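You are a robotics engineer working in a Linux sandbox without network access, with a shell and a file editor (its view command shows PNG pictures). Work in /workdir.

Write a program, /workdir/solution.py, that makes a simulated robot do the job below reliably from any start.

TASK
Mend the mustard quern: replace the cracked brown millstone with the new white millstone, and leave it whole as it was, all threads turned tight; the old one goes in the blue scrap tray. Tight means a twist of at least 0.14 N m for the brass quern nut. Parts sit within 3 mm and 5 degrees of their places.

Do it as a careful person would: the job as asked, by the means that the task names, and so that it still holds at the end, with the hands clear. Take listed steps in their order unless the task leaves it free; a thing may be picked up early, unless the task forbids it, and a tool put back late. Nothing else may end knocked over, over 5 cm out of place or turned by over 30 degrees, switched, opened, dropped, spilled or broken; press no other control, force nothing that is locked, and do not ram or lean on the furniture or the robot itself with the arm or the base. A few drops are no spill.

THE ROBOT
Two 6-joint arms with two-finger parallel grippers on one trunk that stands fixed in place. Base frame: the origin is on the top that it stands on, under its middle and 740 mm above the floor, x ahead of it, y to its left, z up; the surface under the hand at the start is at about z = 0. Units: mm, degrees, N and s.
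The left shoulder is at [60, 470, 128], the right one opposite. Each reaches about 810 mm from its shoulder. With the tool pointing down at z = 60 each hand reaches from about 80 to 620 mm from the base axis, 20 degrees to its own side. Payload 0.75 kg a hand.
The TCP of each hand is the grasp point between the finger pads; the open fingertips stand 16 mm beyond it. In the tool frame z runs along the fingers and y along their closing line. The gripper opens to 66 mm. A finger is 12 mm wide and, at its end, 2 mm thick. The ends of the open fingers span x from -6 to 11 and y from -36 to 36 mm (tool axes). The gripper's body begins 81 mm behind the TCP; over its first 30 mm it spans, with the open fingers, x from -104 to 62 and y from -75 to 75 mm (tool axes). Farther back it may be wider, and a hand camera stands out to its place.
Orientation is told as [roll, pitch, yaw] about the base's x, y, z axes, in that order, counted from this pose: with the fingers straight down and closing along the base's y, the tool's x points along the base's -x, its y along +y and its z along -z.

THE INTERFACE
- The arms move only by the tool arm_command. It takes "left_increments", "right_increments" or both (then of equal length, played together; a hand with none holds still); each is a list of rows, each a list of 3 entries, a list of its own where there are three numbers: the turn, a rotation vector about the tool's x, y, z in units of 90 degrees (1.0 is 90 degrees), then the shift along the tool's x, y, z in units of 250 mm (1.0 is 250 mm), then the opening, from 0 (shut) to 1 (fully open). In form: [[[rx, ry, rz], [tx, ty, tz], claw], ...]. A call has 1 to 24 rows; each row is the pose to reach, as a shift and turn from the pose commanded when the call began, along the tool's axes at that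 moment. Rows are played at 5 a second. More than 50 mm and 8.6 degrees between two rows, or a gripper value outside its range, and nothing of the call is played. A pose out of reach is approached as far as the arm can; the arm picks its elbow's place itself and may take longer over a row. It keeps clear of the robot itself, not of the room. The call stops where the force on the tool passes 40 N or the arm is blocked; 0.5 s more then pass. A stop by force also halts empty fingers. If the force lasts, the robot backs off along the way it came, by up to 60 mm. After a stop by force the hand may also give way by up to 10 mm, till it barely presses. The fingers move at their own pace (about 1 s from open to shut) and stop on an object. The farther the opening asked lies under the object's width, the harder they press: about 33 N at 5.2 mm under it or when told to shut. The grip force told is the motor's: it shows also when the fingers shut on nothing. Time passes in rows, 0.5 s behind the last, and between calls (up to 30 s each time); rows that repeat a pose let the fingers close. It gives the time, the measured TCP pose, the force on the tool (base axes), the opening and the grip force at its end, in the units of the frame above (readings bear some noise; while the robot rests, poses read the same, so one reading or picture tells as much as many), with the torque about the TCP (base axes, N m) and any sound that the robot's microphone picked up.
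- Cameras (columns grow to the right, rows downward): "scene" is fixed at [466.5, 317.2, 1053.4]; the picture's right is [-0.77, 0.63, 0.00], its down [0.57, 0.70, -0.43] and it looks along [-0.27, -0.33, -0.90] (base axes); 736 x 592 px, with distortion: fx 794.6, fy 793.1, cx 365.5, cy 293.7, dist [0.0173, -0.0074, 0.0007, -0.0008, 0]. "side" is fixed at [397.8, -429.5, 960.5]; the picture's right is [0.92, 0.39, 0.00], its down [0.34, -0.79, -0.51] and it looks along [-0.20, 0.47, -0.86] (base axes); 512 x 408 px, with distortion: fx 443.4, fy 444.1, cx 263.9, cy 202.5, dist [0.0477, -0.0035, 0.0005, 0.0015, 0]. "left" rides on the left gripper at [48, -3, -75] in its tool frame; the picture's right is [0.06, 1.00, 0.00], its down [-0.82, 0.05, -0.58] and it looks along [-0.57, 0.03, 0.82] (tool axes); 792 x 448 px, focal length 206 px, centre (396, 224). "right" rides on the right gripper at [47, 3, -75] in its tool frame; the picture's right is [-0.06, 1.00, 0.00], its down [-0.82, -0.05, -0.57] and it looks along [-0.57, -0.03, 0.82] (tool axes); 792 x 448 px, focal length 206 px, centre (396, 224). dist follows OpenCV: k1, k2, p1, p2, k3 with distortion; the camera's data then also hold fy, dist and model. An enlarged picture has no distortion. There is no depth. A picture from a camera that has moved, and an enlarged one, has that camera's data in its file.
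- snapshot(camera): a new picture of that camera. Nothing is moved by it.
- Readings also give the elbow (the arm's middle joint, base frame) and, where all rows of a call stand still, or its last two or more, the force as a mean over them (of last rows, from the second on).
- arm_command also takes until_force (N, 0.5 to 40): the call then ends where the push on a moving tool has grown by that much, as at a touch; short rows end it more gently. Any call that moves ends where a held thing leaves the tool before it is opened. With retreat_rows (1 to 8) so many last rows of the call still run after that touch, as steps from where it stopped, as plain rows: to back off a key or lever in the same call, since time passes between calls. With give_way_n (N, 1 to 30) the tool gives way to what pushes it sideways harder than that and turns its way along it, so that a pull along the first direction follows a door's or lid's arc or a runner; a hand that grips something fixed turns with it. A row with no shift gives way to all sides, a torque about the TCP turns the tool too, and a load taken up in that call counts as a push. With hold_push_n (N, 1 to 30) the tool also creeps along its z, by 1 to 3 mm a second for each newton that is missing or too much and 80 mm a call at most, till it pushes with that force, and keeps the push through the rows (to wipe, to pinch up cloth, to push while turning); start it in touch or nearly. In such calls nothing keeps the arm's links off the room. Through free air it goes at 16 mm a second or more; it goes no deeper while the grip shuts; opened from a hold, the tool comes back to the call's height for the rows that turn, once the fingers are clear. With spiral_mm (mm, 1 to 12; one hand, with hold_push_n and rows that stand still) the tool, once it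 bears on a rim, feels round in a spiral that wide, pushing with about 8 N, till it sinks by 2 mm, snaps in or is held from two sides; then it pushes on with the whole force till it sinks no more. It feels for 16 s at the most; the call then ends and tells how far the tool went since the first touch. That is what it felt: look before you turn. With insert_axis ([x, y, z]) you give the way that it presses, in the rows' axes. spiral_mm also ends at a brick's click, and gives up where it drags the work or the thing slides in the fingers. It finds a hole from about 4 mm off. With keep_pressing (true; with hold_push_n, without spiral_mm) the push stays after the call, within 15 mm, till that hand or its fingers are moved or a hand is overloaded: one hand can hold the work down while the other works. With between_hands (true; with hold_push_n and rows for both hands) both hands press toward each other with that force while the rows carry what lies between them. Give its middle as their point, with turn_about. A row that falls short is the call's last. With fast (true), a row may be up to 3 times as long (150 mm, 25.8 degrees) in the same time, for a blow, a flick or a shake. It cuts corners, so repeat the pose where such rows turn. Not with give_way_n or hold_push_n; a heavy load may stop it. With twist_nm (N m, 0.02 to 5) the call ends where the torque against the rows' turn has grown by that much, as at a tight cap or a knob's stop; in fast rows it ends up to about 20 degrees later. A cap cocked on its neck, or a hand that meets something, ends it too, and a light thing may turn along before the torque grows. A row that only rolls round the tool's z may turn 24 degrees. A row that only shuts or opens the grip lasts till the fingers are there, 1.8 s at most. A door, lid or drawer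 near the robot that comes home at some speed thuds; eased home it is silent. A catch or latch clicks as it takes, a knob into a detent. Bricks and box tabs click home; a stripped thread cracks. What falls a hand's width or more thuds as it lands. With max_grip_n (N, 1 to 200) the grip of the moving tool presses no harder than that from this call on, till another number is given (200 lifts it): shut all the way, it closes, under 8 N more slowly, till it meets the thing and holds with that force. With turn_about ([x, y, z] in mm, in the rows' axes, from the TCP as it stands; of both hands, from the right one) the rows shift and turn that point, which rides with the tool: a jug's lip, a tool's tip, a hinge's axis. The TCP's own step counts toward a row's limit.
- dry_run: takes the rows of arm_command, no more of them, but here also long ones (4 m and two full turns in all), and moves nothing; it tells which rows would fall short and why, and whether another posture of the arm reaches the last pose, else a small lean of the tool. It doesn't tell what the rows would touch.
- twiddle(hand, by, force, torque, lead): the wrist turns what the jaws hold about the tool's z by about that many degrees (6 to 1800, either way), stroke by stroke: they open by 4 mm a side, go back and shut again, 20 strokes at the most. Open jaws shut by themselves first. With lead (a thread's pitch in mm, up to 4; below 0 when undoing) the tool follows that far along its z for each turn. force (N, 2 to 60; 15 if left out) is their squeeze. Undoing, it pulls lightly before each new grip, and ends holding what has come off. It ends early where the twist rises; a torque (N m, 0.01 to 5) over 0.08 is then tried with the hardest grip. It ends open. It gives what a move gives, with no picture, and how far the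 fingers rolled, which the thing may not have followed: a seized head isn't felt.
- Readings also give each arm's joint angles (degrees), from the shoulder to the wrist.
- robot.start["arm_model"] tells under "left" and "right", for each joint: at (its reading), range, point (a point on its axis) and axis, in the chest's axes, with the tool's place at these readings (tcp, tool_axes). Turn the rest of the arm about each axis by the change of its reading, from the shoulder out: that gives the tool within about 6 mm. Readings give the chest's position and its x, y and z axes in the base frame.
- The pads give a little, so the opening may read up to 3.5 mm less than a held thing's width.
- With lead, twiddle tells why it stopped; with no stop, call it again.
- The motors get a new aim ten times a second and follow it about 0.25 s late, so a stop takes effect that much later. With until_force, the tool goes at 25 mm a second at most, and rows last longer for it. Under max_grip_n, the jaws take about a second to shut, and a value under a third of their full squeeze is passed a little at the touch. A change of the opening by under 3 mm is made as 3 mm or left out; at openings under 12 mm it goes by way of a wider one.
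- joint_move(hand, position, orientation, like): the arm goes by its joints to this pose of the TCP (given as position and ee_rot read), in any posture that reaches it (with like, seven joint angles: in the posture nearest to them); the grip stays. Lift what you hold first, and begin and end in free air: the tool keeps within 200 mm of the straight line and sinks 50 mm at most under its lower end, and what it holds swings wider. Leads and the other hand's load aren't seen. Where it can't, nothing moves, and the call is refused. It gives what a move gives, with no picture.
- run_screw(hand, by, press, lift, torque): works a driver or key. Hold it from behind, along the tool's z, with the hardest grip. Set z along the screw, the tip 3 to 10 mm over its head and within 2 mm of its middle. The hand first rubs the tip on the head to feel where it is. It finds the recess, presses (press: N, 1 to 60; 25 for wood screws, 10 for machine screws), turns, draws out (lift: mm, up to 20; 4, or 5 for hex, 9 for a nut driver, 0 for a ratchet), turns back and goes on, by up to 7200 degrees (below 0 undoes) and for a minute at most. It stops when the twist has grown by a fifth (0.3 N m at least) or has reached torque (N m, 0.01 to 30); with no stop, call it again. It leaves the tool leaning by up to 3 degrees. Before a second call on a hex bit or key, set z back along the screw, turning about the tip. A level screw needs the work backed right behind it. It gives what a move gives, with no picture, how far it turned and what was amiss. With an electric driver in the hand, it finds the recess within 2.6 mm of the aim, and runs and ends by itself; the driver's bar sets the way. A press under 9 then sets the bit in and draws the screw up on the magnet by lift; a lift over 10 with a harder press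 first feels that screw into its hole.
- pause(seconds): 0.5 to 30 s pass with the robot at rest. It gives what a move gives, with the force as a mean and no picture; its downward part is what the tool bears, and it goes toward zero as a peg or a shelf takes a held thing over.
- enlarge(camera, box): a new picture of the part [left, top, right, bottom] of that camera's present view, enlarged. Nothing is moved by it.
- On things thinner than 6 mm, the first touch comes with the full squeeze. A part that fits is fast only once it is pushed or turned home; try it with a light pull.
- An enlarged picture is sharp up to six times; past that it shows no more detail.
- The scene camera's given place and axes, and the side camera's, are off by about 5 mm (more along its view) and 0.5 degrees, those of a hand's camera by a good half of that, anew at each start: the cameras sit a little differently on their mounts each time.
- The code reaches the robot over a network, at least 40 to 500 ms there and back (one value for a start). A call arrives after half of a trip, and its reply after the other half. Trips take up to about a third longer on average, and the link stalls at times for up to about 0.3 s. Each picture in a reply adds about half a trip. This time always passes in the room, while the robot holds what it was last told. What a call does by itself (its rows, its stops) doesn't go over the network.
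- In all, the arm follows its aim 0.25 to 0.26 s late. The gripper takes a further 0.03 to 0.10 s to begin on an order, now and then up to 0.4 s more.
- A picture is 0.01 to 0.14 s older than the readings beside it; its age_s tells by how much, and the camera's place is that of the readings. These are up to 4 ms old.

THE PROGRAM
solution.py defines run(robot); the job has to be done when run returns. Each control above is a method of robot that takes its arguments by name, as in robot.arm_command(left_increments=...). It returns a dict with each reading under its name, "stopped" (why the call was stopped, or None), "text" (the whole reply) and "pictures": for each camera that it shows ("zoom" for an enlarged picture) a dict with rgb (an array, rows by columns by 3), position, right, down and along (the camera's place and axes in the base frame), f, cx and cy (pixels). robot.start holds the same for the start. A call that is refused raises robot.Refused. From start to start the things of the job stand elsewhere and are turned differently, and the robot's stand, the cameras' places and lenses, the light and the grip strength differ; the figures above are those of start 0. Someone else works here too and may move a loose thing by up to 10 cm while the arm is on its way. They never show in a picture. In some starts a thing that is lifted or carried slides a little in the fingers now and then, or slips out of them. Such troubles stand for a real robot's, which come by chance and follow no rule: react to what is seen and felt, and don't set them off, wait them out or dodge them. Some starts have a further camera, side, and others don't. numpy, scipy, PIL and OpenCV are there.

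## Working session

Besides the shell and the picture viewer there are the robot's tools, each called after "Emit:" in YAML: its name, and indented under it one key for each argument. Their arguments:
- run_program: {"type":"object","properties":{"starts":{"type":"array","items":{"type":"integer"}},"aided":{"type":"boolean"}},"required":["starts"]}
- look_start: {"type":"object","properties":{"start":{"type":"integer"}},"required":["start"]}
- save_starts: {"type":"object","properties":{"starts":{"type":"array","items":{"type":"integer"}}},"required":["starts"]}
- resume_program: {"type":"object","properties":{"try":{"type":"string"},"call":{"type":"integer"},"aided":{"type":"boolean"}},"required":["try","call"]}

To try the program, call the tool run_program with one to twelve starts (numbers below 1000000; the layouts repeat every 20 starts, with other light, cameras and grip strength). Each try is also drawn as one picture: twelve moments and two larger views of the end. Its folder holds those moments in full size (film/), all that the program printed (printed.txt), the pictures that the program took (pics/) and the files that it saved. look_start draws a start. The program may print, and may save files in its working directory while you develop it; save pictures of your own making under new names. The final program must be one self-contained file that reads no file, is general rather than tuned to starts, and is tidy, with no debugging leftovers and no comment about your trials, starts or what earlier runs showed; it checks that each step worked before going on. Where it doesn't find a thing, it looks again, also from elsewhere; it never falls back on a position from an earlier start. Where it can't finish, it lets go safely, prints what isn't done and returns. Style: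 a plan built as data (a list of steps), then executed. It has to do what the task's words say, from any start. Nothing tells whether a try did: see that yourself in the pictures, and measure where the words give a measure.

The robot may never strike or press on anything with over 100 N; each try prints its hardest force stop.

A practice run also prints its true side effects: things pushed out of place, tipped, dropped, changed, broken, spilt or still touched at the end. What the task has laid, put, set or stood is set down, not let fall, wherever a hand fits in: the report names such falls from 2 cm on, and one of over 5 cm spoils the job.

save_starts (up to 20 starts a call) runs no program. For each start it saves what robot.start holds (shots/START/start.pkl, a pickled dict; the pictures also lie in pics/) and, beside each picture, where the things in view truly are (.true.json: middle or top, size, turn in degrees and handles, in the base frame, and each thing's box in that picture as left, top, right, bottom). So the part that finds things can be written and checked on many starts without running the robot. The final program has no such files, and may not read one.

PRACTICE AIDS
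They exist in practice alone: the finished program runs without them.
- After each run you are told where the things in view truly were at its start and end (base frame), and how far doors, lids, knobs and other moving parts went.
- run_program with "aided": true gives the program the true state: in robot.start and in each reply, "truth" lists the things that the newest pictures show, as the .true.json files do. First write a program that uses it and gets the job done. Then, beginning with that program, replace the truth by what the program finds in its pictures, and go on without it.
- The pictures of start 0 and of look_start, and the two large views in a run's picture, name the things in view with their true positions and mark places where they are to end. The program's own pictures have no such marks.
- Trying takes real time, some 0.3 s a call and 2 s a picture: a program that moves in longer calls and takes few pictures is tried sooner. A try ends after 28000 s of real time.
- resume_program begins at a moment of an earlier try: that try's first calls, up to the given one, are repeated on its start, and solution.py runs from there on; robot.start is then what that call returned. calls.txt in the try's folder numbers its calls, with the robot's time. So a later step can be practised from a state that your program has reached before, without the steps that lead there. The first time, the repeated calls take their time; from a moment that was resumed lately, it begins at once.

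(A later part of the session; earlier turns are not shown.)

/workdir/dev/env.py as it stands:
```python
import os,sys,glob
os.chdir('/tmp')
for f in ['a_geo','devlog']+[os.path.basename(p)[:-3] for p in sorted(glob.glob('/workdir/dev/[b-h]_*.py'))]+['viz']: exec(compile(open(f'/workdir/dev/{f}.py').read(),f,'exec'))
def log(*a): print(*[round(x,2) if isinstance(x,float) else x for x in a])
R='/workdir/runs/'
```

```bash
cd /workdir; sed -n 283,525p dev/h_job.py
```

```text
    def find_knob(self, arm, frame, views, known):
        """A wheel's frame turned to the spoke that bears the knob; while that is in doubt, the hand looks again."""
        sense = np.sign(arm.angles[5] or 1)
        for _ in range(3):
            signs = knob_signs(views, frame) + [0.6 * known, 0, 0]
            log('  knob', signs)  # DEV
            if np.diff(np.sort(signs))[-1] > 0.4:
                break
            with suppress(Trouble):
                self.go(arm, moved(arm.tool, vector=50 * sense * Z))
            views = views + [arm.look()]
        return frame @ upright((0, 0, 0), 120 * np.argmax(signs))

    def examine(self, arm, part):
        """Measure a standing part with the hand camera. Returns whether it was seen."""
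        view, before, others = arm.look(), part.frame, self.neighbours(part)
        spotted, margin = (None, -1) if part.mounted or part.askew else self.spot(part, view, 130)
        freedom = part.freedom(5, 5 if part.mounted or part.shape is STONE else 0.5, 0, 5)
        frame, share = (fit_outline if part.askew else measure)(part.shape, before if margin < 0 else spotted, [view], freedom, others, 6)
        log('  examine', part.name, frame[:3, 3], bearing(frame[:3, 0]), tilt_of(frame), share)  # DEV
        if share < (0.7 if margin < 0 and not part.mounted else 0.55):
            return False
        shift, vector = gap(before, frame)
        part.frame = frame
        if part.shape is WHEEL and not part.askew:
            part.frame = self.find_knob(arm, frame, [view], norm(shift) < 8 and norm(vector) < 20)
        return True

    # ---- getting about

    def rest(self, arm):
        if arm.side not in self.resting:
            self.travel(arm, arm.home)
            self.resting.add(arm.side)

    def go(self, arm, goal):
        """Travel to a pose, with the other arm out of the way."""
        for other in self.arms:
            if other is not arm:
                self.rest(other)
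        self.resting.discard(arm.side)
        self.travel(arm, goal)

    def travel(self, arm, goal):
        self.eases.clear()
        arrived = arm.follow(self.room.route(arm, goal, self.posts()))
        self.check_grip(arm)
        if not arrived:
            raise Trouble(f"the {arm.side} arm was stopped on its way")

    def rise_from(self, frame):
        """How far a part has to be lifted from a place before it is free."""
        return max(self.HOVER, SPINDLE + 15 - self.height_of(frame)) if self.off_axis(frame) < 10 else self.HOVER

    def ease(self, arm, part, frame, hold):
        key = (arm.side, part.load, *np.round(frame @ hold, 2).ravel())
        if key not in self.eases:
            self.eases[key] = self.room.ease(arm, frame @ hold, self.rise_from(frame), part.load, self.posts(frame))
        return self.eases[key]

    def easiest(self, arms, part, frames, holds):
        """The easiest of some arms, frames of a part and holds on it, as (ease, arm, frame, hold); None if none will do."""
        found = [(self.ease(arm, part, frame, hold), arm, frame, hold) for arm, frame, hold in product(arms, frames, holds)]
        return max((entry for entry in found if entry[0] is not None), key=lambda entry: entry[0], default=None)

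    # ---- picking up

    def check_grip(self, arm):
        part = arm.part
        if part and abs(arm.width - arm.span) > 5:
            part.frame, arm.part = upright(arm.held[:3, 3], bearing(arm.held[:3, 0])), None
            part.lost = part.has_fallen = True
            arm.grip(part.gape(arm.span))
            raise Trouble(f"the {part.name} slipped out of the fingers")

    def measure_in_hand(self, arm):
        """See how the part sits in the fingers, where it may have slid or swung. Returns whether it was seen."""
        self.check_grip(arm)
        part, views, best = arm.part, [arm.look()], 0.55
        if part.shape is NUT:
            views.append(arm.close_up(views[0], carry(arm.held, part.hull)))
        for in_hand in [change @ arm.in_hand for change in SLIDES]:
            frame, share = measure(part.shape, arm.tool @ in_hand, views[-1:], [3, 3, 4, 4, 4, 4 if part.period else 0], reach=5)
            log('  in hand', part.name, (inverse(arm.tool) @ frame)[:3, 3], turn_of(frame @ inverse(upright((0, 0, 0), bearing(frame[:3, 0])))), share)  # DEV
            if share > best:
                arm.in_hand, best = inverse(arm.tool) @ frame, share
            if best > 0.78:
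                break
        return best > 0.55

    def takers(self, part, goals):
        """The arms and holds with which a part can be put at one of the goals, as easiest() gives them."""
        holds = part.holds[::2] if len(part.holds) > 3 else part.holds
        return [entry for entry in (self.easiest([arm], part, goals, [hold]) for arm, hold in product(self.arms, holds)) if entry]

    def choose_hold(self, part, goals):
        """The arm, hold and width for picking a part up, if possible such that it can go straight to a goal."""
        both = [(self.ease(arm, part, part.frame, hold), there, arm, hold) for there, arm, _, hold in self.takers(part, goals)]
        found = [(here + there + 15 * (arm.side not in self.resting), arm, hold) for here, there, arm, hold in both if here is not None]
        found = found or [entry[:2] + entry[3:] for entry in [self.easiest(self.arms, part, [part.frame], part.holds)] if entry]
        if not found:
            part.askew = not part.mounted
            return self.choose_pinch(part)
        return (*max(found, key=lambda entry: entry[0])[1:], part.width)

    def choose_pinch(self, part):
        """The arm, hold and width for a part that lies askew: with room for the fingers, and so that it can be righted."""
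        clutter, found = Clutter(self.neighbours(part)), []
        posts = [post for post in self.posts() if norm(part.place[:2] - post[:2]) > post[2] + part.shape.radius + 30]
        for number, (hold, width) in enumerate([(hold, part.width) for hold in part.holds] + list(part.pinches)):
            tool, back = part.over(hold, 0), part.over(hold, self.HOVER)
            if tilt_of(tool) < 125 or (number >= len(part.holds)
                                       and part.shape.contains(carry(hold, hand_points(width + 6, 0, 3))).any()):
                continue
            hand = hand_points(part.gape(width), 4, 5)
            room = min(clutter.distance(carry(frame, hand), 4).min() for frame in (tool, moved(tool, 12 * Z), back, moved(back, 25 * Z)))
            if room > 0.5:
                merit = 6 * min(room, 4) - 0.5 * part.stance_for(hold, width)[1] + 2 * (hold[:3, 3] - middle_of(part.shape)) @ hold[:3, 2]
                found.append((merit, hold, width))
        choices = []
        for (merit, hold, width), arm in product(sorted(found, key=lambda entry: -entry[0])[:150], self.arms):
            eases = [self.room.ease(arm, part.over(hold, height), 25, part.load, posts) for height in (0, self.HOVER)]
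            if None not in eases:
                choices.append((merit + 0.4 * min(eases), arm, hold, width))
        if not choices:
            part.lost = True
            raise Trouble(f"no hand can get at the {part.name}")
        best = max(choices, key=lambda entry: entry[0]); log('  pinch', len(found), len(choices), best[0], best[1].side, 'w', best[3], 'lean %.0f' % (180 - tilt_of(part.frame @ best[2])), 'rel %.0f' % (180 - tilt_of(best[2])), 'stance %.0f' % tilt_of(part.stance_for(*best[2:])[0]), 'room', clutter.distance(carry(part.frame @ best[2], hand_points(part.gape(best[3]), 4, 5)), 10).min())  # DEV
        return max(choices, key=lambda entry: entry[0])[1:]

    def approach(self, part, goals):
        """Bring an open hand over a part, following it if it has been moved. Returns the arm, the hold and its width."""
        for _ in range(6):
            if part.lost:
                self.hunt(part)
            arm, hold, width = self.choose_pinch(part) if part.askew else self.choose_hold(part, goals)
            arm.claw = part.gape(width) / arm.OPENING
            self.go(arm, part.over(hold, self.HOVER))
            part.lost = not self.examine(arm, part)
            if not part.askew:
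                hold = min(part.holds, key=lambda hold: norm(gap(arm.tool, part.frame @ hold)[1]))
            shift, vector = gap(arm.tool, part.over(hold, self.HOVER))
            if not part.lost and norm(shift) < 25 and norm(vector) < 12 and arm.calibration.sightings > 2:
                return arm, hold, width
        raise Trouble(f"the hand did not get to the {part.name}")

    def reach_for(self, arm, part, hold):
        """Bring the open fingers round a part, and see that it is still there."""
        for height, tolerance, step in ((20, 1.5, 16), (0, 1.0, 6)):
            before = part.frame
            if not arm.settle(part.over(hold, height), tolerance, 2, step=step):
                raise Trouble(f"the hand met something at the {part.name}")
            frame, share = fit_outline(part.shape, before, [arm.look(height > 0)], part.freedom(2, 0.5, 0, 3),
                                       self.neighbours(part))
            log('  reach', part.name, frame[:3, 3], share)  # DEV
            if share > 0.55 and norm(gap(before, frame)[0]) < 3.5:
                part.frame = frame
            elif height or not part.askew:
                raise Trouble(f"the {part.name} has been moved")

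    def lift(self, arm, part):
        """Lift the part that the fingers have shut on till it is free."""
        arm.part, arm.in_hand, arm.span = part, inverse(arm.tool) @ part.frame, arm.width
        rise, part.mounted = self.rise_from(part.frame) if part.mounted else 30, False
        lifted = arm.move(moved(arm.tool, rise * Z), step=14)
        self.check_grip(arm)
        if not lifted or not (self.measure_in_hand(arm) or part.askew):
            raise Trouble(f"the {part.name} did not come up as it should")

    def pick(self, part, goals):
        arm, hold, width = self.approach(part, goals)
        self.reach_for(arm, part, hold)
        arm.grip(part.squeeze)
        tell(arm, 'gripped'); truth(self.robot)  # DEV
        if abs(arm.width - width) > 4:
            arm.grip(part.gape(width))
            arm.move(part.over(hold, self.HOVER), step=14)
            part.lost = True
            raise Trouble(f"the fingers missed the {part.name}")
        self.lift(arm, part)
        return arm

    # ---- putting down

    def let_go(self, arm, level, mounted=False):
        """Open the fingers and draw them back. A part that is let go askew will settle in a way of its own."""
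        part, frame = arm.part, arm.held
        tell(arm, 'letting go'); truth(self.robot)  # DEV
        arm.grip(part.gape(arm.span))
        part.frame = frame if part.askew else upright([*frame[:2, 3], level], bearing(frame[:3, 0]))
        arm.part, part.mounted, part.lost = None, mounted, part.askew
        arm.move(moved(arm.tool, -(part.shape.radius + 30) * arm.tool[:3, 2] if part.askew else self.HOVER * Z), step=14)

    def is_ready(self, arm, goal, tray):
        """Whether the pictures show what should lie at the held part's goal: the tray if given, or the bare table."""
        view = arm.look(locate=False)
        view.hide(carry(arm.held, arm.part.hull * [1.05, 1.05, 1]))
        if tray:
            misfits = tray_misfit(view, tray.frame), tray_misfit(self.picture(), tray.frame)
            log('  tray misfit', np.array(misfits))  # DEV
            return misfits[0] < 0.12 and misfits[1] < 0.25
        share = share_of(view, "table", goal[:3, 3] * [1, 1, 0], arm.part.shape.radius + 12)
        log('  surface', share)  # DEV
        return share > 0.8

    def set_down(self, arm, goal, tray=None):
        """Put the held part on the table or in a tray. Returns False, still holding it, if that is not ready for it."""
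        level = TRAY.FLOOR if tray else 0.0
        self.go(arm, moved(goal, 48 * Z) @ inverse(arm.in_hand))
        self.measure_in_hand(arm)
        if not self.is_ready(arm, goal, tray):
            return False
        lowest = carry(goal @ inverse(arm.in_hand), FINGERTIPS)[:, 2].min()
        goal = moved(goal, max(0, level + 1.5 - lowest) * Z)
        for height, step in ((12, 8), (-2.5, self.GENTLY)):
            arm.move(moved(goal, height * Z) @ inverse(arm.in_hand), step=step, learn=height > 0)
            self.check_grip(arm)
        if arm.held[2, 3] > goal[2, 3] + 9:
            return False
        self.let_go(arm, level)
        return True

    def free_spot(self, arm, takers):
        """A frame on the bare table for the held part, with room round it and well within the reach of a taker."""
        part, hold = arm.part, inverse(arm.in_hand)
        stance = part.stance_for(hold, arm.span)[0] if part.askew else pose()
        spots, bare, mapped = self.table.spots(part.shape.radius + 10)
        room = self.room.distance(arm, spots + 5 * Z, self.posts() + self.bad_spots) - part.shape.radius
        stretch = np.min([norm((spots - taker.chain.shoulder)[:, :2], axis=1) for _, taker, _, _ in takers], axis=0)
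        cost = (norm((spots - arm.tool[:3, 3])[:, :2], axis=1) + 2.5 * np.maximum(0, 70 - room) + 200 * (1 - mapped)
                + 1.5 * np.maximum(0, 40 + part.shape.radius - bare) + 2 * np.maximum(0, stretch - 440)
                + 8 * np.maximum(0, stretch - 530) + 2 * np.maximum(0, 240 - norm(spots, axis=1)))
        for (least_room, least_ease), index in product(((20, 10), (10, -50)), np.argsort(cost)):
            near = [entry for entry in takers if norm(spots[index] - entry[1].chain.shoulder) < entry[1].chain.reach + 60]
            if room[index] < least_room or not near or norm(spots[index] - arm.chain.shoulder) > arm.chain.reach + 60:
                continue
            frames = [upright(spots[index], yaw) for yaw in range(0, 360, 30)]
            found = [(self.ease(arm, part, frame @ stance, hold), frame) for frame in frames]
            for ease, frame in sorted((entry for entry in found if entry[0] is not None), key=lambda entry: -entry[0]):
                if (ease > least_ease - 30 * part.askew
                        and any(self.ease(taker, part, frame, other) is not None for _, taker, _, other in near)):
                    log('  spot chosen', frame[:3, 3], room[index], ease, mapped[index], tilt_of(stance))  # DEV
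```

```bash
cd /workdir; cat dev/c_shapes.py; cat dev/z_plan.py; cat /tmp/t2.py
```

```text
# ---------------------------------------------------------------- shapes and their outlines

def unit(vectors):
    return vectors / np.maximum(norm(vectors, axis=-1, keepdims=True), 1e-9)


def circle(radius, height, middle=(0.0, 0.0), spacing=2.5):
    """Points and tangents of a level circle."""
    angles = np.linspace(0, 2 * np.pi, max(12, int(2 * np.pi * radius / spacing)), endpoint=False)
    out = np.stack([np.cos(angles), np.sin(angles), 0 * angles], 1)
    return out * radius + [*middle, height], np.cross(Z, out)


def line(start, end, spacing=2.5):
    start, end = np.asarray(start, float), np.asarray(end, float)
    count = max(2, int(norm(end - start) / spacing))
    shares = (np.arange(count)[:, None] + 0.5) / count
    return start + shares * (end - start), np.tile(unit(end - start), (count, 1))


def rod_flanks(start, end, radius, eye, spacing=2.5):
    """The two outlines of a round rod as seen from the eye."""
    start, end = np.asarray(start, float), np.asarray(end, float)
    axis = unit(end - start)
    toward = eye - start - axis * ((eye - start) @ axis)
    if norm(toward) < 1.5 * radius:
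        return []
    share = radius / norm(toward)
    front, side = unit(toward) * share, np.cross(axis, unit(toward)) * np.sqrt(1 - share ** 2)
    return [line(start + radius * (front + s * side), end + radius * (front + s * side), spacing) for s in (-1, 1)]


class Turned:
    """A solid of revolution about z, standing on z = 0.

    section: its outline as (radius, height); rims: the circles that show as edges;
    walls: (radius, from, to) of the cylinders whose flanks show.
    """

    CELL = 0.25

    def __init__(self, section, rims, walls, spacing=2.5):
        self.section = np.array(section, float)
        self.rims, self.walls, self.spacing = rims, walls, spacing
        self.radius, self.height = self.section.max(0)
        grid = np.zeros((np.array([self.height, self.radius]) / self.CELL).astype(int) + 9, np.uint8)
        cv2.fillPoly(grid, [np.round(self.section / self.CELL + [0, 4]).astype(np.int32)], 1)
        self.solid = cv2.erode(grid, disc(2)) > 0

    def contains(self, points):
        column = np.minimum(norm(points[..., :2], axis=-1) / self.CELL + 0.5, self.solid.shape[1] - 1)
        row = np.clip(points[..., 2] / self.CELL + 4.5, 0, self.solid.shape[0] - 1)
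        return self.solid[row.astype(int), column.astype(int)]

    def outlines(self, eye):
        curves = [circle(radius, height, spacing=self.spacing) for radius, height in self.rims]
        for radius, low, high in self.walls:
            curves += rod_flanks(Z * low, Z * high, radius, eye, self.spacing)
        return curves


class Stone(Turned):
    """A millstone: a disc with a black hub and six feed holes."""

    def __init__(self):
        super().__init__([(5, 0), (50, 0), (50, 26), (14, 26), (14, 42), (5, 42)],
                         [(50, 0), (50, 26), (14, 26), (14, 42), (5, 42)], [(50, 0, 26), (14, 26, 42)])

    def outlines(self, eye):
        return super().outlines(eye) + [circle(4, 26, 21 * heading(a)[:2]) for a in range(0, 360, 60)]


class Wheel(Turned):
    """The hand wheel: hub, rim, three spokes and a knob that lies on +x."""

    RIM, TUBE, LEVEL, KNOB, TOP = 50.1, 3.75, 30.0, 7.0, 64.0

    def __init__(self):
        super().__init__([(4.5, 0), (15, 0), (15, 36), (4.5, 36)], [(15, 36), (4.5, 36)], [(15, 0, 36)])
        self.radius, self.height = self.RIM + self.KNOB, self.TOP

    def contains(self, points):
        rim = np.hypot(norm(points[..., :2], axis=-1) - self.RIM, points[..., 2] - self.LEVEL) < self.TUBE - 0.5
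        knob = ((np.hypot(points[..., 0] - self.RIM, points[..., 1]) < self.KNOB - 0.5)
                & (points[..., 2] > self.LEVEL) & (points[..., 2] < self.TOP - 0.5))
        spokes = [(np.hypot(points @ heading(angle + 90), points[..., 2] - self.LEVEL) < 2)
                  & (np.abs(points @ heading(angle) - 30) < 20) for angle in (0, 120, 240)]
        return super().contains(points) | rim | knob | np.any(spokes, axis=0)

    def outlines(self, eye):
        middles, along = circle(self.RIM, self.LEVEL)
        across = unit(np.cross(along, eye - middles))
        curves = [(middles + s * self.TUBE * across, along) for s in (-1, 1)]
        for angle in (0, 120, 240):
            curves += rod_flanks(heading(angle) * 16 + Z * self.LEVEL, heading(angle) * 46 + Z * self.LEVEL, 2.75, eye)
        curves += rod_flanks([self.RIM + 0.7, 0, 37], [self.RIM + 0.7, 0, self.TOP - 2], self.KNOB, eye)
        if eye[2] < self.LEVEL:
            curves += [circle(15, 0), circle(4.5, 0)]
        return curves + super().outlines(eye)


class Base(Turned):
    """The quern's foot with the bed stone, the spindle and, toward -y, the spout."""

    def __init__(self):
        super().__init__([(0, 0), (80, 0), (80, 6), (68, 6), (66, 35), (50, 35), (50, 48), (4, 48), (4, 136), (0, 136)], [], [])
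        self.radius = 96.0

    def contains(self, points):
        spout = (np.hypot(points[..., 0], points[..., 2] - 22) < 6.5) & (np.abs(points[..., 1] + 48) < 48)
        return super().contains(points) | spout


class Tray:
    """The scrap tray, longer along x than along y."""

    HALF, OBLONG, FLOOR, WALL = 70.0, 10.0, 4.0, 3.0
    radius, height = 104.0, 30.0

    def contains(self, points):
        out = np.maximum(np.abs(points[..., 0]) - self.OBLONG, np.abs(points[..., 1]))
        return (out < self.HALF - 0.5) & (points[..., 2] < np.where(out > self.HALF - self.WALL, self.height - 1, 0))

    def outlines(self, eye):
        curves = []
        for half, height in ((self.HALF, self.height), (self.HALF - self.WALL, self.height), (self.HALF, 0)):
            long, side = half + self.OBLONG, self.HALF - 14
            for s in (-1, 1):
                curves.append(line([-side - self.OBLONG, s * half, height], [side + self.OBLONG, s * half, height], 4))
                curves.append(line([s * long, -side, height], [s * long, side, height], 4))
        return curves


class Leaflet:
    """The instruction card, which stands like a roof with its front toward +x."""

    DEPTH, HALF, HEIGHT = 96.0, 210.0, 265.0

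    @classmethod
    def on_front(cls, across, up):
        return np.stack([cls.DEPTH * (1 - up), cls.HALF * across, cls.HEIGHT * up], -1)

    @classmethod
    def distance(cls, points):
        slope = np.abs(points[..., 0]) * cls.HEIGHT + (points[..., 2] - cls.HEIGHT) * cls.DEPTH
        return np.max([slope / np.hypot(cls.DEPTH, cls.HEIGHT), np.abs(points[..., 1]) - cls.HALF,
                       points[..., 2] - cls.HEIGHT], axis=0)


class Fingers:
    """The two fingers at one opening, in the tool's frame."""

    def __init__(self, opening):
        self.half = opening / 2

    def contains(self, points):
        return np.zeros(points.shape[:-1], bool)

    def corners(self, side):
        """One finger's outline as the hand camera sees it, from the root of its pad round the tip."""
        corners = np.array([[-12.7, 0, -50], [-1.2, 0, 15.5], [8.8, 0, 15.5], [8.8, 2, 15.5], [19.3, 18.4, -30]])
        return (corners + Y * self.half) * [1, side, 1]

    def filling(self, stroke):
        """Points that fill the fingers and what each sweeps as it shuts by a stroke."""
        back, across, out = np.mgrid[0:62:4, 0:1:5j, 0:1:4j].reshape(3, -1)
        points = np.stack([-3.5 - 0.18 * back + across * (13 + 0.41 * back),
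                           self.half - stroke + out * (stroke + 2 + 0.36 * back), 16 - back], 1)
        return np.vstack([points, points * [1, -1, 1]])

    def outlines(self, eye):
        return [line(corners[i], corners[i + 1], spacing) for corners in (self.corners(-1), self.corners(1))
                for i, spacing in ((0, 2.0), (1, 0.7), (3, 2.0))]

    def free_sight(self, view, tool):
        """The pixels of a hand camera's picture that the gripper does not cover."""
        clear = np.ones(view.rgb.shape[:2], np.uint8)
        for side in (-1, 1):
            root = np.array([[24, 24, -34], [28, 50, -46], [28, 150, -60], [-100, 150, -80], [-40, 0, -80]])
            corners = np.vstack([self.corners(side), (root + Y * self.half) * [1, side, 1]])
            cv2.fillPoly(clear, [view.project(carry(tool, corners)).astype(np.int32)], 0)
        return cv2.erode(clear, disc(2 + view.focal[0] / 200)).astype(np.float32)


STONE, WHEEL, BASE, TRAY = Stone(), Wheel(), Base(), Tray()
COVER = Turned([(51, 0), (54.5, 0), (54.5, 45), (21, 45), (21, 60.5), (35.3, 75.8), (32.2, 75.8), (17.8, 60.8),
                (17.8, 42), (51, 42)],
               [(54.5, 0), (54.5, 45), (21, 45), (35.3, 75.8), (32.2, 75.6), (17.8, 60.8)], [(54.5, 0, 45)])
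NUT = Turned([(4, 0), (13.5, 0), (13.5, 14), (4, 14)], [(13.2, 0.2), (13.6, 13.7), (4.2, 13.7)], [(13.4, 0, 14)], 1.0)


@lru_cache(None)
def filling(shape):
    """Points that fill a shape."""
    points = np.mgrid[-shape.radius:shape.radius:2, -shape.radius:shape.radius:2, 0.8:shape.height:2].reshape(3, -1).T
    return points[shape.contains(points)]


def middle_of(shape):
    return filling(shape).mean(0) * Z


class Clutter:
    """The table and some shapes at their frames."""

    def __init__(self, things):
        self.tree = cKDTree(np.vstack([carry(frame, filling(shape)) for shape, frame in things]))

    def distance(self, points, most):
        """How far points lie from all of it; what is more than the most is not told exactly."""
        return np.minimum(self.tree.query(points, distance_upper_bound=most + 2)[0] - 1.5, points[..., 2])


def hidden(points, eye, shape, frame):
    """Which points the shape at that frame hides from the eye."""
    back = inverse(frame)
    points, eye = carry(back, points), carry(back, eye)
    steps = np.concatenate([np.arange(1.0, 12, 1.0), np.arange(12, 170, 2.0)])
    return shape.contains(points[:, None] + unit(eye - points)[:, None] * steps[:, None]).any(1)


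class EdgeProbe:
    """The edge strength of one picture along the normals of a shape's outlines."""

    STEP = 0.5

    def __init__(self, view, shape, frame, others, reach):
        curves = shape.outlines(carry(inverse(frame), view.place))
        points = carry(frame, np.vstack([c[0] for c in curves]))
        tangents = np.vstack([c[1] for c in curves]) @ frame[:3, :3].T
        pixels = view.project(points)
        keep = view.inside(pixels, 4) & (sample(view.clear, pixels) > 0.99)
        for other, where in [(shape, frame), *others]:
            keep[keep] = ~hidden(points[keep], view.place, other, where)
        self.count = int(keep.sum())
        if not self.count:
            return
        points, pixels = points[keep], pixels[keep]
        self.group = np.concatenate([np.full(len(c[0]), i) for i, c in enumerate(curves)])[keep]  # DEV
        self.points, self.pixels = points, pixels  # DEV
        along = unit(view.project(points + 0.1 * tangents[keep]) - pixels)
        normals = np.stack([-along[:, 1], along[:, 0]], 1)
        self.normals = normals  # DEV
        slopes = np.stack([((view.project(points + 0.1 * axis) - pixels) * normals).sum(1) * 10
                           for axis in (X, Y, Z)], 1)
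        self.jacobian = np.hstack([slopes, np.radians(np.cross(points - frame[:3, 3], slopes))])
        self.scale = view.scale_at(points.mean(0))
        span = int((reach * self.scale + 3) / self.STEP)
        self.offsets = np.arange(-span, span + 1) * self.STEP
        spots = pixels[:, None] + normals[:, None] * self.offsets[:, None]
        soft = blur(np.sqrt(view.rgb + 12), 0.8)
        rise = sum(sample(soft, spots + (normals + s * along)[:, None]) - sample(soft, spots - (normals - s * along)[:, None])
                   for s in (-1.5, 0, 1.5)) / 3
        strength = np.sqrt((rise ** 2).sum(-1) + 2 * ((rise - rise.mean(-1, keepdims=True)) ** 2).sum(-1))
        strength *= view.inside(spots, 3) & (sample(view.clear, spots) > 0.99)
        before, at, after = strength[:, :-2], strength[:, 1:-1], strength[:, 2:]
        self.peaks = self.offsets[1:-1] + self.STEP * peak_offset(before, at, after)
        self.worth = np.where((at > before) & (at >= after) & (at > 0.35), at / (at + 1.5), 0.0)

    def support(self, changes, width):
        """How much edge lies under the outlines for each of several small changes of the pose."""
        table = cv2.dilate(self.worth.astype(np.float32), np.ones((1, 2 * int(width * self.scale) + 1)))
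        table = cv2.GaussianBlur(table, (0, 1), max(1.0, width * self.scale))
        columns = np.round((changes @ self.jacobian.T - self.offsets[1]) / self.STEP).astype(int)
        return table[np.arange(self.count), np.clip(columns, 0, table.shape[1] - 1)].sum(1)

    def pulls(self, change, width):
        """For each outline point: the offset of the edge it belongs to, and a weight."""
        sigma = max(width * self.scale, 0.8)
        expected = self.jacobian @ change
        weights = self.worth ** 2 * np.exp(-0.5 * ((self.peaks - expected[:, None]) / sigma) ** 2)
        best = weights.argmax(1)
        rows = np.arange(self.count)
        near = (np.abs(self.peaks[rows, best] - expected) < 1.5 * sigma) & (self.worth[rows, best] > 0)
        return self.peaks[rows, best], weights[rows, best] / (0.3 + (0.25 * self.scale) ** 2), near


def fit_outline(shape, frame, views, freedom, others=(), reach=4.0):
    """Move a shape till its outlines lie on the pictures' edges.

    freedom: how far each of x, y, z and the turns about them may be off (mm, degrees).
    Returns the frame and the share of its visible outline that lies on an edge.
    """
    freedom, start, share = np.maximum(np.array(freedom, float), 1e-3), frame, 0.0
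    for attempt, widths in enumerate(((1.2, 0.9, 0.7), (0.9, 0.7, 0.5, 0.5), (0.5, 0.4, 0.4))):
        probes = [EdgeProbe(view, shape, frame, others, reach + 2 if attempt == 0 else 2.5) for view in views]
        probes = [probe for probe in probes if probe.count >= 15]
        if not probes:
            return start, 0.0
        so_far, change = np.concatenate(gap(start, frame)), np.zeros(6)
        if attempt == 0:
            trials = np.random.default_rng(0).uniform(-1, 1, (3000, 6)) * np.minimum(freedom, reach)
            trials[0] = 0
            change = trials[np.argmax(sum(probe.support(trials, 0.8) for probe in probes))]
        for width in np.repeat(widths, 3):
            normal, right, hits = np.diag(freedom ** -2), -so_far / freedom ** 2, []
            for probe in probes:
                offsets, weights, near = probe.pulls(change, width)
                normal = normal + probe.jacobian.T @ (probe.jacobian * weights[:, None])
                right = right + probe.jacobian.T @ (offsets * weights)
                hits.append(near)
            change = np.linalg.solve(normal, right)
        frame, share = moved(frame, change[:3], change[3:]), float(np.concatenate(hits).mean())
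    return frame, share


# ---------------------------------------------------------------- the plan

ATTEMPTS = 10


def make_plan():
    """The job as a list of (what is done, the Workshop's method, the part it is done to)."""
    return [
        ("look over the table", Workshop.look_over, None),
        ("measure the quern", Workshop.measure_quern, None),
        ("unscrew the nut", Workshop.undo, "nut"),
        ("lay the nut aside", Workshop.take_off, "nut"),
        ("take the hand wheel off", Workshop.take_off, "wheel"),
        ("take the cover off", Workshop.take_off, "cover"),
        ("put the cracked millstone in the scrap tray", Workshop.scrap, "old stone"),
        ("put the white millstone on", Workshop.mount, "new stone"),
        ("put the cover back", Workshop.mount, "cover"),
        ("put the hand wheel back", Workshop.mount, "wheel"),
        ("start the nut on its thread", Workshop.start_nut, "nut"),
        ("turn the nut tight", Workshop.tighten, "nut"),
        ("take the hands away", Workshop.withdraw, None),
    ]


def carry_out(shop, title, action, name):
    """Do one step, trying again where it goes wrong. Returns whether it was done."""
    log('#####', title)  # DEV
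    for _ in range(ATTEMPTS):
        try:
            action(shop, *([shop.parts[name]] if name else []))
            return True
        except Exception as trouble:
            log('!!! TROUBLE', trouble, '' if isinstance(trouble, Trouble) else __import__('traceback').format_exc()); truth(shop.robot, True)  # DEV
            save_state((shop, shop.number), shop.robot, f'c{shop.robot.n}')  # DEV
            print(f"{title}: {trouble}")
    return False


def run(robot):
    robot = Counted(robot); state = resumed(robot)  # DEV
    shop, plan = Workshop(robot), make_plan()  # FINAL
    shop, plan = state[0] if state else Workshop(robot), make_plan()  # DEV
    for number, step in enumerate(plan):
        if state and number < state[1]: continue  # DEV
        shop.number = number  # DEV
        if not carry_out(shop, *step):
            shop.give_up()
            print("Not done:", "; ".join(title for title, _, _ in plan[number:]))
            return
        truth(robot); save_state((shop, number + 1), robot, number + 1)  # DEV
    print("The quern is mended.")
exec(open('/workdir/dev/env.py').read())
import re
for a in sys.argv[2:]:
    d=R+a; n=len(glob.glob(d+'/view*.pkl'))
    shop,_=load_state(d+'/state_seen.pkl',None); freshen(shop)
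    part=shop.parts[sys.argv[1]]; views=[load_view(d,n-k) for k in (3,2,1,0)]
    shop.views_of=lambda p:views; truth=lambda *a,**k:0
    key={'nut':'NUT','wheel':'WHL','cover':'COV','old stone':'OLD'}[sys.argv[1]]
    print(a,re.findall(key+' [^|]*',[l for l in open(d+'/log.txt') if 'TRUTH' in l][-1]),'Q',shop.quern[:3,3])
    part.lost=True
    if shop.lies_at(part,shop.on_quern(100)[:3,3]):
        t=time.time()
        try: arm,hold,w=shop.choose_pinch(part)
        except Trouble as e: print(e); continue
        print('  t %.1f'%(time.time()-t)); t=time.time()
        arm.part,arm.in_hand,arm.span=part,inverse(hold),w
        shop.free_spot(arm,shop.takers(part,shop.seats_of(part))); print('  t %.1f'%(time.time()-t))
```

```bash
cd /workdir; cat dev/g_room.py dev/e_arm.py
```

```text
# ---------------------------------------------------------------- keeping clear

def block(x, y, z):
    """Points that fill a box."""
    return np.stack(np.meshgrid(*(np.linspace(a, b, int((b - a) / 22) + 2) for a, b in (x, y, z))), -1).reshape(-1, 3)


FINGERTIPS = block((-2, 9), (-15, 15), (15, 16))
HAND = np.vstack([block((-6, 11), (-25, 25), (0, 16)), block((-12, 20), (-42, 42), (-30, -12)),
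                  block((-20, 30), (-68, 68), (-66, -46)), block((-25, 32), (-75, 75), (-111, -81)),
                  block((30, 64), (-14, 14), (-111, -64)), block((-122, 0), (-32, 32), (-160, -81))])


def hand_points(opening, stroke, margin):
    """Points that fill the fingers with their stroke, and the hand behind them, grown by a margin."""
    body = HAND[HAND[:, 2] < -45]
    return np.vstack([Fingers(opening).filling(stroke), body + margin * unit(body * [1, 1, 0])])


class Room:
    """What the hands have to keep clear of. A post is an upright cylinder: x, y, radius, top."""

    MARGIN, FOREARM = 18.0, 45.0
    SWERVES = [(0, 0, 0), (0, 0, 40), (60, 0, 0), (0, 60, 0), (0, -60, 0), (-60, 0, 0), (120, 0, 30), (0, 120, 30),
               (0, -120, 30)]

    def __init__(self, arms):
        self.leaflets = []
        self.robot_posts = [(0, 0, 34, 2000), (0, 0, 62, 70)]
        for arm in arms:
            self.robot_posts += [(*arm.chain.shoulder[:2], 105, 110), (*arm.chain.shoulder[:2], 70, 260)]

    def distance(self, arm, points, posts):
        """How far each point lies from the nearest post or leaflet."""
        posts = np.vstack([self.robot_posts + np.array([*arm.calibration.state[12:14], 0, 0]), *posts])
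        out = norm(points[:, None, :2] - posts[:, :2], axis=-1) - posts[:, 2]
        up = points[:, None, 2] - posts[:, 3]
        distances = np.where((out > 0) & (up > 0), np.hypot(out, up), np.maximum(out, up)).min(1)
        for frame in self.leaflets:
            distances = np.minimum(distances, Leaflet.distance(carry(inverse(frame), points)) - 10)
        return distances

    def clearance(self, arm, angles, posts, travelling=False):
        """The least room round the hand and forearm; when travelling also round its load and over the table."""
        points = HAND
        if travelling and arm.part:
            points = np.vstack([HAND, carry(arm.in_hand, arm.part.hull)])
        points = carry(arm.calibration.tool(angles, arm.load), points)
        joints = arm.chain.solve(angles)[1] + arm.calibration.state[12:15]
        forearm = np.linspace(joints[2], joints[4], 8)
        room = min(self.distance(arm, points, posts).min(), self.distance(arm, forearm, posts).min() - self.FOREARM)
        return min(room, points[:, 2].min()) if travelling else room

    def ease(self, arm, goal, rise, load, posts):
        """How well a hand can work at a pose and rise from it with a load; None if it cannot."""
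        worst, strain = 45.0, 0.0
        for frame in (moved(goal, rise * Z), goal):
            angles = arm.posture(frame)
            burden = np.inf if angles is None else arm.chain.burden(angles, load)
            if burden > 1 or abs(angles[5]) > 160:
                return None
            worst = min(worst, self.clearance(arm, angles, posts))
            strain = max(strain, 0.1 * abs(angles[5]) + 0.7 * max(0, 48 - angles[2]) + 0.5 * max(0, 30 - angles[4])
                         + 200 * max(0, burden - 0.88))
        return worst - strain - 0.5 * (180 - tilt_of(goal)) if worst > 6 else None

    def across(self, arm, start, end, posts, need, swerve=(0, 0, 0)):
        """The line of joint readings between two postures, bowed by a swerve; None if it lacks the room needed."""
        shares = np.linspace(0, 1, 25)[:, None]
        bulge = np.linalg.lstsq(arm.chain.jacobian((start + end) / 2)[1], [*swerve, 0, 0, 0], rcond=1e-3)[0]
        line = start + shares * (end - start) + 4 * shares * (1 - shares) * bulge
        free = all((not any(swerve) or arm.chain.allows(line[k]) and arm.chain.burden(line[k], arm.load) < 1)
                   and self.clearance(arm, line[k], posts, True) >= need
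                   for k in sorted(range(1, 24), key=lambda k: k % 4))
        return list(line) if free else None

    def detour(self, arm, start, end, posts, need):
        """Three lines that lead from one posture to another by way of scattered ones; None if there are none."""
        chance = np.random.default_rng(0)
        changes = chance.normal(size=(300, 6)) * [16, 16, 20, 0, 0, 45]
        changes[:, 4] = -changes[:, 1] - changes[:, 2]
        stops = [angles for angles in start + chance.random((300, 1)) * (end - start) + changes
                 if arm.chain.allows(angles) and arm.chain.burden(angles, arm.load) < 0.95
                 and self.clearance(arm, angles, posts, True) > need + 8]
        outs = [line for line in (self.across(arm, start, angles, posts, need) for angles in stops) if line]
        backs = [line for line in (self.across(arm, angles, end, posts, need) for angles in stops) if line]
        ways = sorted(product(outs, backs), key=lambda way: norm(np.diff([start, way[0][-1], way[1][0], end], axis=0), axis=1).sum())
        for out, back in ways[:300]:
            line = self.across(arm, out[-1], back[0], posts, need)
            if line:
                return [out, line, back]
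        return None

    def route(self, arm, goal, posts):
        """Lines of joint readings that lead to the goal: up, across or by a detour, and down."""
        last = arm.posture(goal)
        if last is None:
            raise Trouble(f"the {arm.side} arm cannot reach {np.round(goal[:3, 3])}")
        up, down = columns = [arm.straight(frame, moved(frame, 210 * Z), angles)[0]
                              for frame, angles in ((arm.tool, arm.angles), (goal, last))]
        rooms = [[self.clearance(arm, angles, posts, True) for angles in column] for column in columns]
        need = min(self.MARGIN, max(rooms[0]) - 3, max(rooms[1]) - 3)
        levels = [[i for i, room in enumerate(column) if room >= need] for column in rooms]
        choices = sorted((i + j + 0.03 * abs(i - j) + 0.1 * norm(swerve), i, j, swerve)
                         for i in levels[0] for j in levels[1] for swerve in self.SWERVES)
        for _, i, j, swerve in choices[:400]:
            line = self.across(arm, up[i], down[j], posts, need - 3, swerve)
            if line:
                log('  route', i, j, swerve, need)  # DEV
                return [up[:i + 1], line, down[j::-1]]
        i, j = (column[:4][-1] for column in levels)
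        for room in (need - 3, need - 10):
            lines = self.detour(arm, up[i], down[j], posts, room)
            if lines:
                log('  route DETOUR', room)  # DEV
                return [up[:i + 1], *lines, down[j::-1]]
        raise Trouble(f"the {arm.side} arm has no free way to {np.round(goal[:3, 3])}")


# ---------------------------------------------------------------- one arm

class Trouble(Exception):
    """A step did not work out; it may be tried again."""


class Arm:
    """One arm, commanded in true poses on the table map.

    Its joints are soft. BAND is the lead that each needs to overcome its friction, SAG the lead that holds it up:
    a constant, a part that grows with the lever, and a part that grows with lever and load (all in degrees).
    """

    OPENING = 66.0
    BAND = np.array([0.16, 0.65, 0.37, 0.12, 0.24, 0.14])
    SAG = np.array([[0, 0.35, 0.12, 0, -0.24, 0], [0, -0.67, -0.53, 0, 0, 0], [0, -0.35, -0.3, 0, 0, 0]])

    def __init__(self, robot, side, table):
        self.robot, self.side, self.table = robot, side, table
        self.sign = 1 if side == "left" else -1
        self.home = pointing_down([330, self.sign * 440, 320])
        self.chain = Chain(robot.start, side)
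        self.take(robot.start)
        self.sent = pose(self.read_pose[:3, 3] + 3 * Z, turn(Z * round(robot.start[f"{side}_ee_rot"][2])) @ DOWN)
        self.claw, self.part, self.in_hand, self.span, self.seated = 1.0, None, None, 0.0, 0.7
        self.bias, self.band, self.adrift = np.zeros(6), self.BAND.copy(), False
        self.nominal_mount = inverse(self.read_pose) @ View(robot.start["pictures"][side]).frame
        self.calibration = Calibration(self.chain, self.nominal_mount)
        self.seat_camera(View(robot.start["pictures"][side]))

    # ---- readings

    def take(self, reply):
        self.reply = reply
        axes = Rotation.from_euler("xyz", reply[f"{self.side}_ee_rot"], degrees=True).as_matrix() @ DOWN
        self.read_pose = pose(reply[f"{self.side}_position"], axes)
        angles = np.array(reply[f"{self.side}_joint angles"], float)[JOINTS] * self.chain.sense
        exact = self.chain.invert(self.read_pose, angles)
        self.angles = angles if exact is None else exact
        self.width = float(reply[f"{self.side}_gripper_width"])
        self.force = np.array(reply[f"{self.side}_contact_force"], float)
        self.torque = np.array(reply[f"{self.side}_ft_torque"], float)
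        return reply

    @property
    def tool(self):
        return self.calibration.tool(self.angles, self.load)

    @property
    def held(self):
        return self.tool @ self.in_hand

    @property
    def load(self):
        return self.part.load if self.part else 0.0

    # ---- pictures

    def seat_camera(self, view):
        """Find the hand camera's true seat from the outline of the wide open fingers."""
        view.frame, frame = self.nominal_mount, pose()
        for reach in (7, 3):
            frame, share = fit_outline(Fingers(self.width), frame, [view], [4, 4, 5, 0, 0, 0], reach=reach)
        if share > self.seated:
            self.calibration.mount, self.seated = inverse(frame) @ self.nominal_mount, share
        log('seat', self.side, frame[:3, 3], turn_of(frame), share)  # DEV

    def placed(self, picture):
        view = View(picture)
        angles = self.chain.invert(view.frame @ inverse(self.nominal_mount), self.angles)
        if angles is not None:
            self.angles, self.read_pose = angles, self.chain.solve(angles)[0]
        view.frame = self.calibration.camera(self.angles, self.load)
        view.clear = Fingers(self.width).free_sight(view, self.tool)
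        return view

    def look(self, locate=True):
        """A hand camera picture with its true pose; locating it also improves the calibration."""
        picture = self.robot.snapshot(camera=self.side)["pictures"][self.side]
        if self.seated < 0.95 and self.width > self.OPENING - 1:
            self.seat_camera(View(picture))
        view = self.placed(picture)
        if locate:
            information = self.table.locate(view, 15 if self.calibration.sightings > 1 else 70)
            if information is not None:
                self.calibration.learn(self.angles, self.load, view.frame, information)
                log('  look', self.side, 'news', *self.calibration.news, np.array(self.table.last), 'rest', *self.calibration.rest)  # DEV
            else: log('  look FAILED')  # DEV
            view = self.placed(picture)
        keep_view(view)  # DEV
        return view

    def close_up(self, view, points):
        """An enlarged picture of some points that lie in a view taken from where the hand is."""
        pixels = view.project(points)
        box = np.clip([pixels.min(0) - 12, pixels.max(0) + 12], 0, view.size).astype(int).ravel().tolist()
        view = self.placed(self.robot.enlarge(camera=self.side, box=box)["pictures"]["zoom"])
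        keep_view(view)  # DEV
        return view

    # ---- motion

    def posture(self, goal):
        """The joint readings at which the hand is truly at the goal; None if it is out of reach."""
        wrist = goal[:3, 3] - self.chain.hand * goal[:3, 2] - self.chain.shoulder
        if not 150 < norm(wrist) < self.chain.reach + 25:
            return None
        guess = np.array([bearing(wrist), 15.0, 90.0, 0.0, 80.0, 0.0])
        guess[5] = wrap(guess[0] - bearing(-goal[:3, 0]))
        angles = self.calibration.angles_for(goal, guess, self.load)
        if angles is not None:
            angles[5] = wrap(angles[5])
        return angles if self.chain.allows(angles) else None

    def straight(self, start, goal, angles):
        """Joint readings along a straight line between true poses, as far as the arm gets."""
        shift, vector = gap(start, goal)
        count = int(np.ceil(max(1, norm(shift) / 15, norm(vector) / 10) - 1e-6))
        line = [angles]
        for share in np.arange(1, count + 1) / count:
            angles = self.calibration.angles_for(between(start, goal, share), angles, self.load)
            if not self.chain.allows(angles):
                return line, False
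            line.append(angles)
        return line, True

    def paced(self, line, step):
        """The rows along a line of joint readings, easing in and out."""
        tools = [self.chain.solve(angles)[0] for angles in line]
        gaps = np.array([[norm(part) for part in gap(a, b)] for a, b in zip(tools, tools[1:])])
        way = np.cumsum([0, *np.max(gaps / [step, 7.0] + 1e-6, axis=1)])
        count = int(np.ceil(max(1, 1.5 * way[-1], np.sqrt(gaps[:, 0].sum()) / 1.5)))
        shares = np.arange(1, count + 1) / count
        return [np.array([np.interp(way[-1] * share ** 2 * (3 - 2 * share), way, joint) for joint in np.transpose(line)])
                for share in shares]

    def play(self, poses, claws=None, **options):
        """Send commanded poses as rows. Returns False where the arm stopped or fell short."""
        targets, last = [], self.sent
        for frame, claw in zip(poses, claws or [self.claw] * len(poses)):
            shift, vector = gap(last, frame)
            rolls = norm(shift) + norm(np.cross(vector, frame[:3, 2])) < 1e-4
            count = int(max(norm(shift) / 48, norm(vector) / (23.5 if rolls else 8.4))) + 1
            targets += [(between(last, frame, (i + 1) / count), claw) for i in range(count)]
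            last = frame
        for first in range(0, len(targets), 24):
            batch = targets[first:first + 24]
            steps = [(inverse(self.sent) @ frame, claw) for frame, claw in batch]
            rows = [[(turn_of(step) / 90).tolist(), (step[:3, 3] / 250).tolist(), float(claw)] for step, claw in steps]
            reply = self.take(self.robot.arm_command(**{f"{self.side}_increments": rows}, **options))
            self.sent, self.claw = batch[-1]
            held_truth(self)  # DEV
            if reply["stopped"] or any("out of reach" in key for key in reply):
                tell(self, '  STOP')  # DEV
                self.sent, self.adrift = self.command_for(self.angles), True
                return False
        return True

    def command_for(self, angles, push=0.0):
        """The pose to command so that the joints reach these angles, pushing through their friction."""
        sag = self.SAG[0] + self.chain.levers(angles) * (self.SAG[1] + self.load * self.SAG[2])
        return self.chain.solve(angles + sag + self.bias + self.band * push)[0]

    def follow(self, legs, step=32.0, learn=True, **options):
        """Run along lines of joint readings. Returns False where the arm was stopped on the way."""
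        return self.track([angles for line in legs if len(line) > 1 for angles in self.paced(line, step)], learn, **options)

    def track(self, rows, learn, **options):
        """Run through rows of joint readings.

        Where the hand ends in free air, learn how far the joints fall short or, after a stop, what is commanded.
        """
        furthest, push, poses = self.angles, np.zeros(6), []
        for angles in rows:
            going = np.abs(angles - furthest) > 0.07
            push, furthest = np.where(going, np.sign(angles - furthest), push), np.where(going, angles, furthest)
            poses.append(self.command_for(angles, push))
        if not self.play(poses + [poses[-1]] * 2 + [self.command_for(rows[-1])], **options):
            return False
        keep_joints(self, rows, push, learn)  # DEV
        if learn and self.adrift:
            log('  resync', *gap(self.sent, self.command_for(self.angles)))  # DEV
            self.sent, self.adrift = self.command_for(self.angles), False
        elif learn:
            short = np.clip(rows[-1] - self.angles, -1.5, 1.5)
            self.bias += 0.5 * short
            self.band = np.clip(self.band + 0.15 * short * push, 0.6 * self.BAND, 3 * self.BAND)
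        return True

    def move(self, goal, **options):
        """Move straight to a true pose. Returns False where the arm was stopped on the way."""
        line, reached = self.straight(self.tool, goal, self.angles)
        if not reached:
            raise Trouble(f"the {self.side} arm cannot reach {np.round(goal[:3, 3])}")
        return self.follow([line], **options)

    def settle(self, goal, tolerance=0.9, tries=4, **options):
        """Move to a true pose and correct till the hand is within the tolerance of it."""
        for _ in range(tries):
            if not self.move(goal, **options):
                return False
            shift, vector = gap(goal, self.tool)
            log('    settle', self.reply['time_s'], shift, vector, 'F', self.force, 'b', self.bias)  # DEV
            if norm(shift * [1, 1, 0.6]) < tolerance and norm(vector) < max(0.6, tolerance):
                break
        return True

    def spiral(self, goal, radius):
        """Rub round a true pose in a widening spiral, and come back to it."""
        shifts = [size * heading(55 * i) for i, size in enumerate([*np.linspace(0.5, radius, 20), 0])]
        rows = [self.calibration.angles_for(moved(goal, shift), self.angles, self.load) for shift in shifts]
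        self.track([angles for angles in rows if angles is not None] or [self.angles], False)

    def roll(self, degrees, opening, pace=22.0, **options):
        """Set the fingers, then roll the hand about its own axis: anticlockwise from above for positive degrees."""
        angles = np.linspace(0, degrees, int(abs(degrees) / pace) + 2)
        return self.play([self.sent @ pose(axes=turn(-Z * angle)) for angle in angles],
                         [opening / self.OPENING] * len(angles), **options)

    def grip(self, opening, **options):
        """Open or shut the fingers where the hand is."""
        self.play([self.sent] * 2, [opening / self.OPENING] * 2, **options)
```

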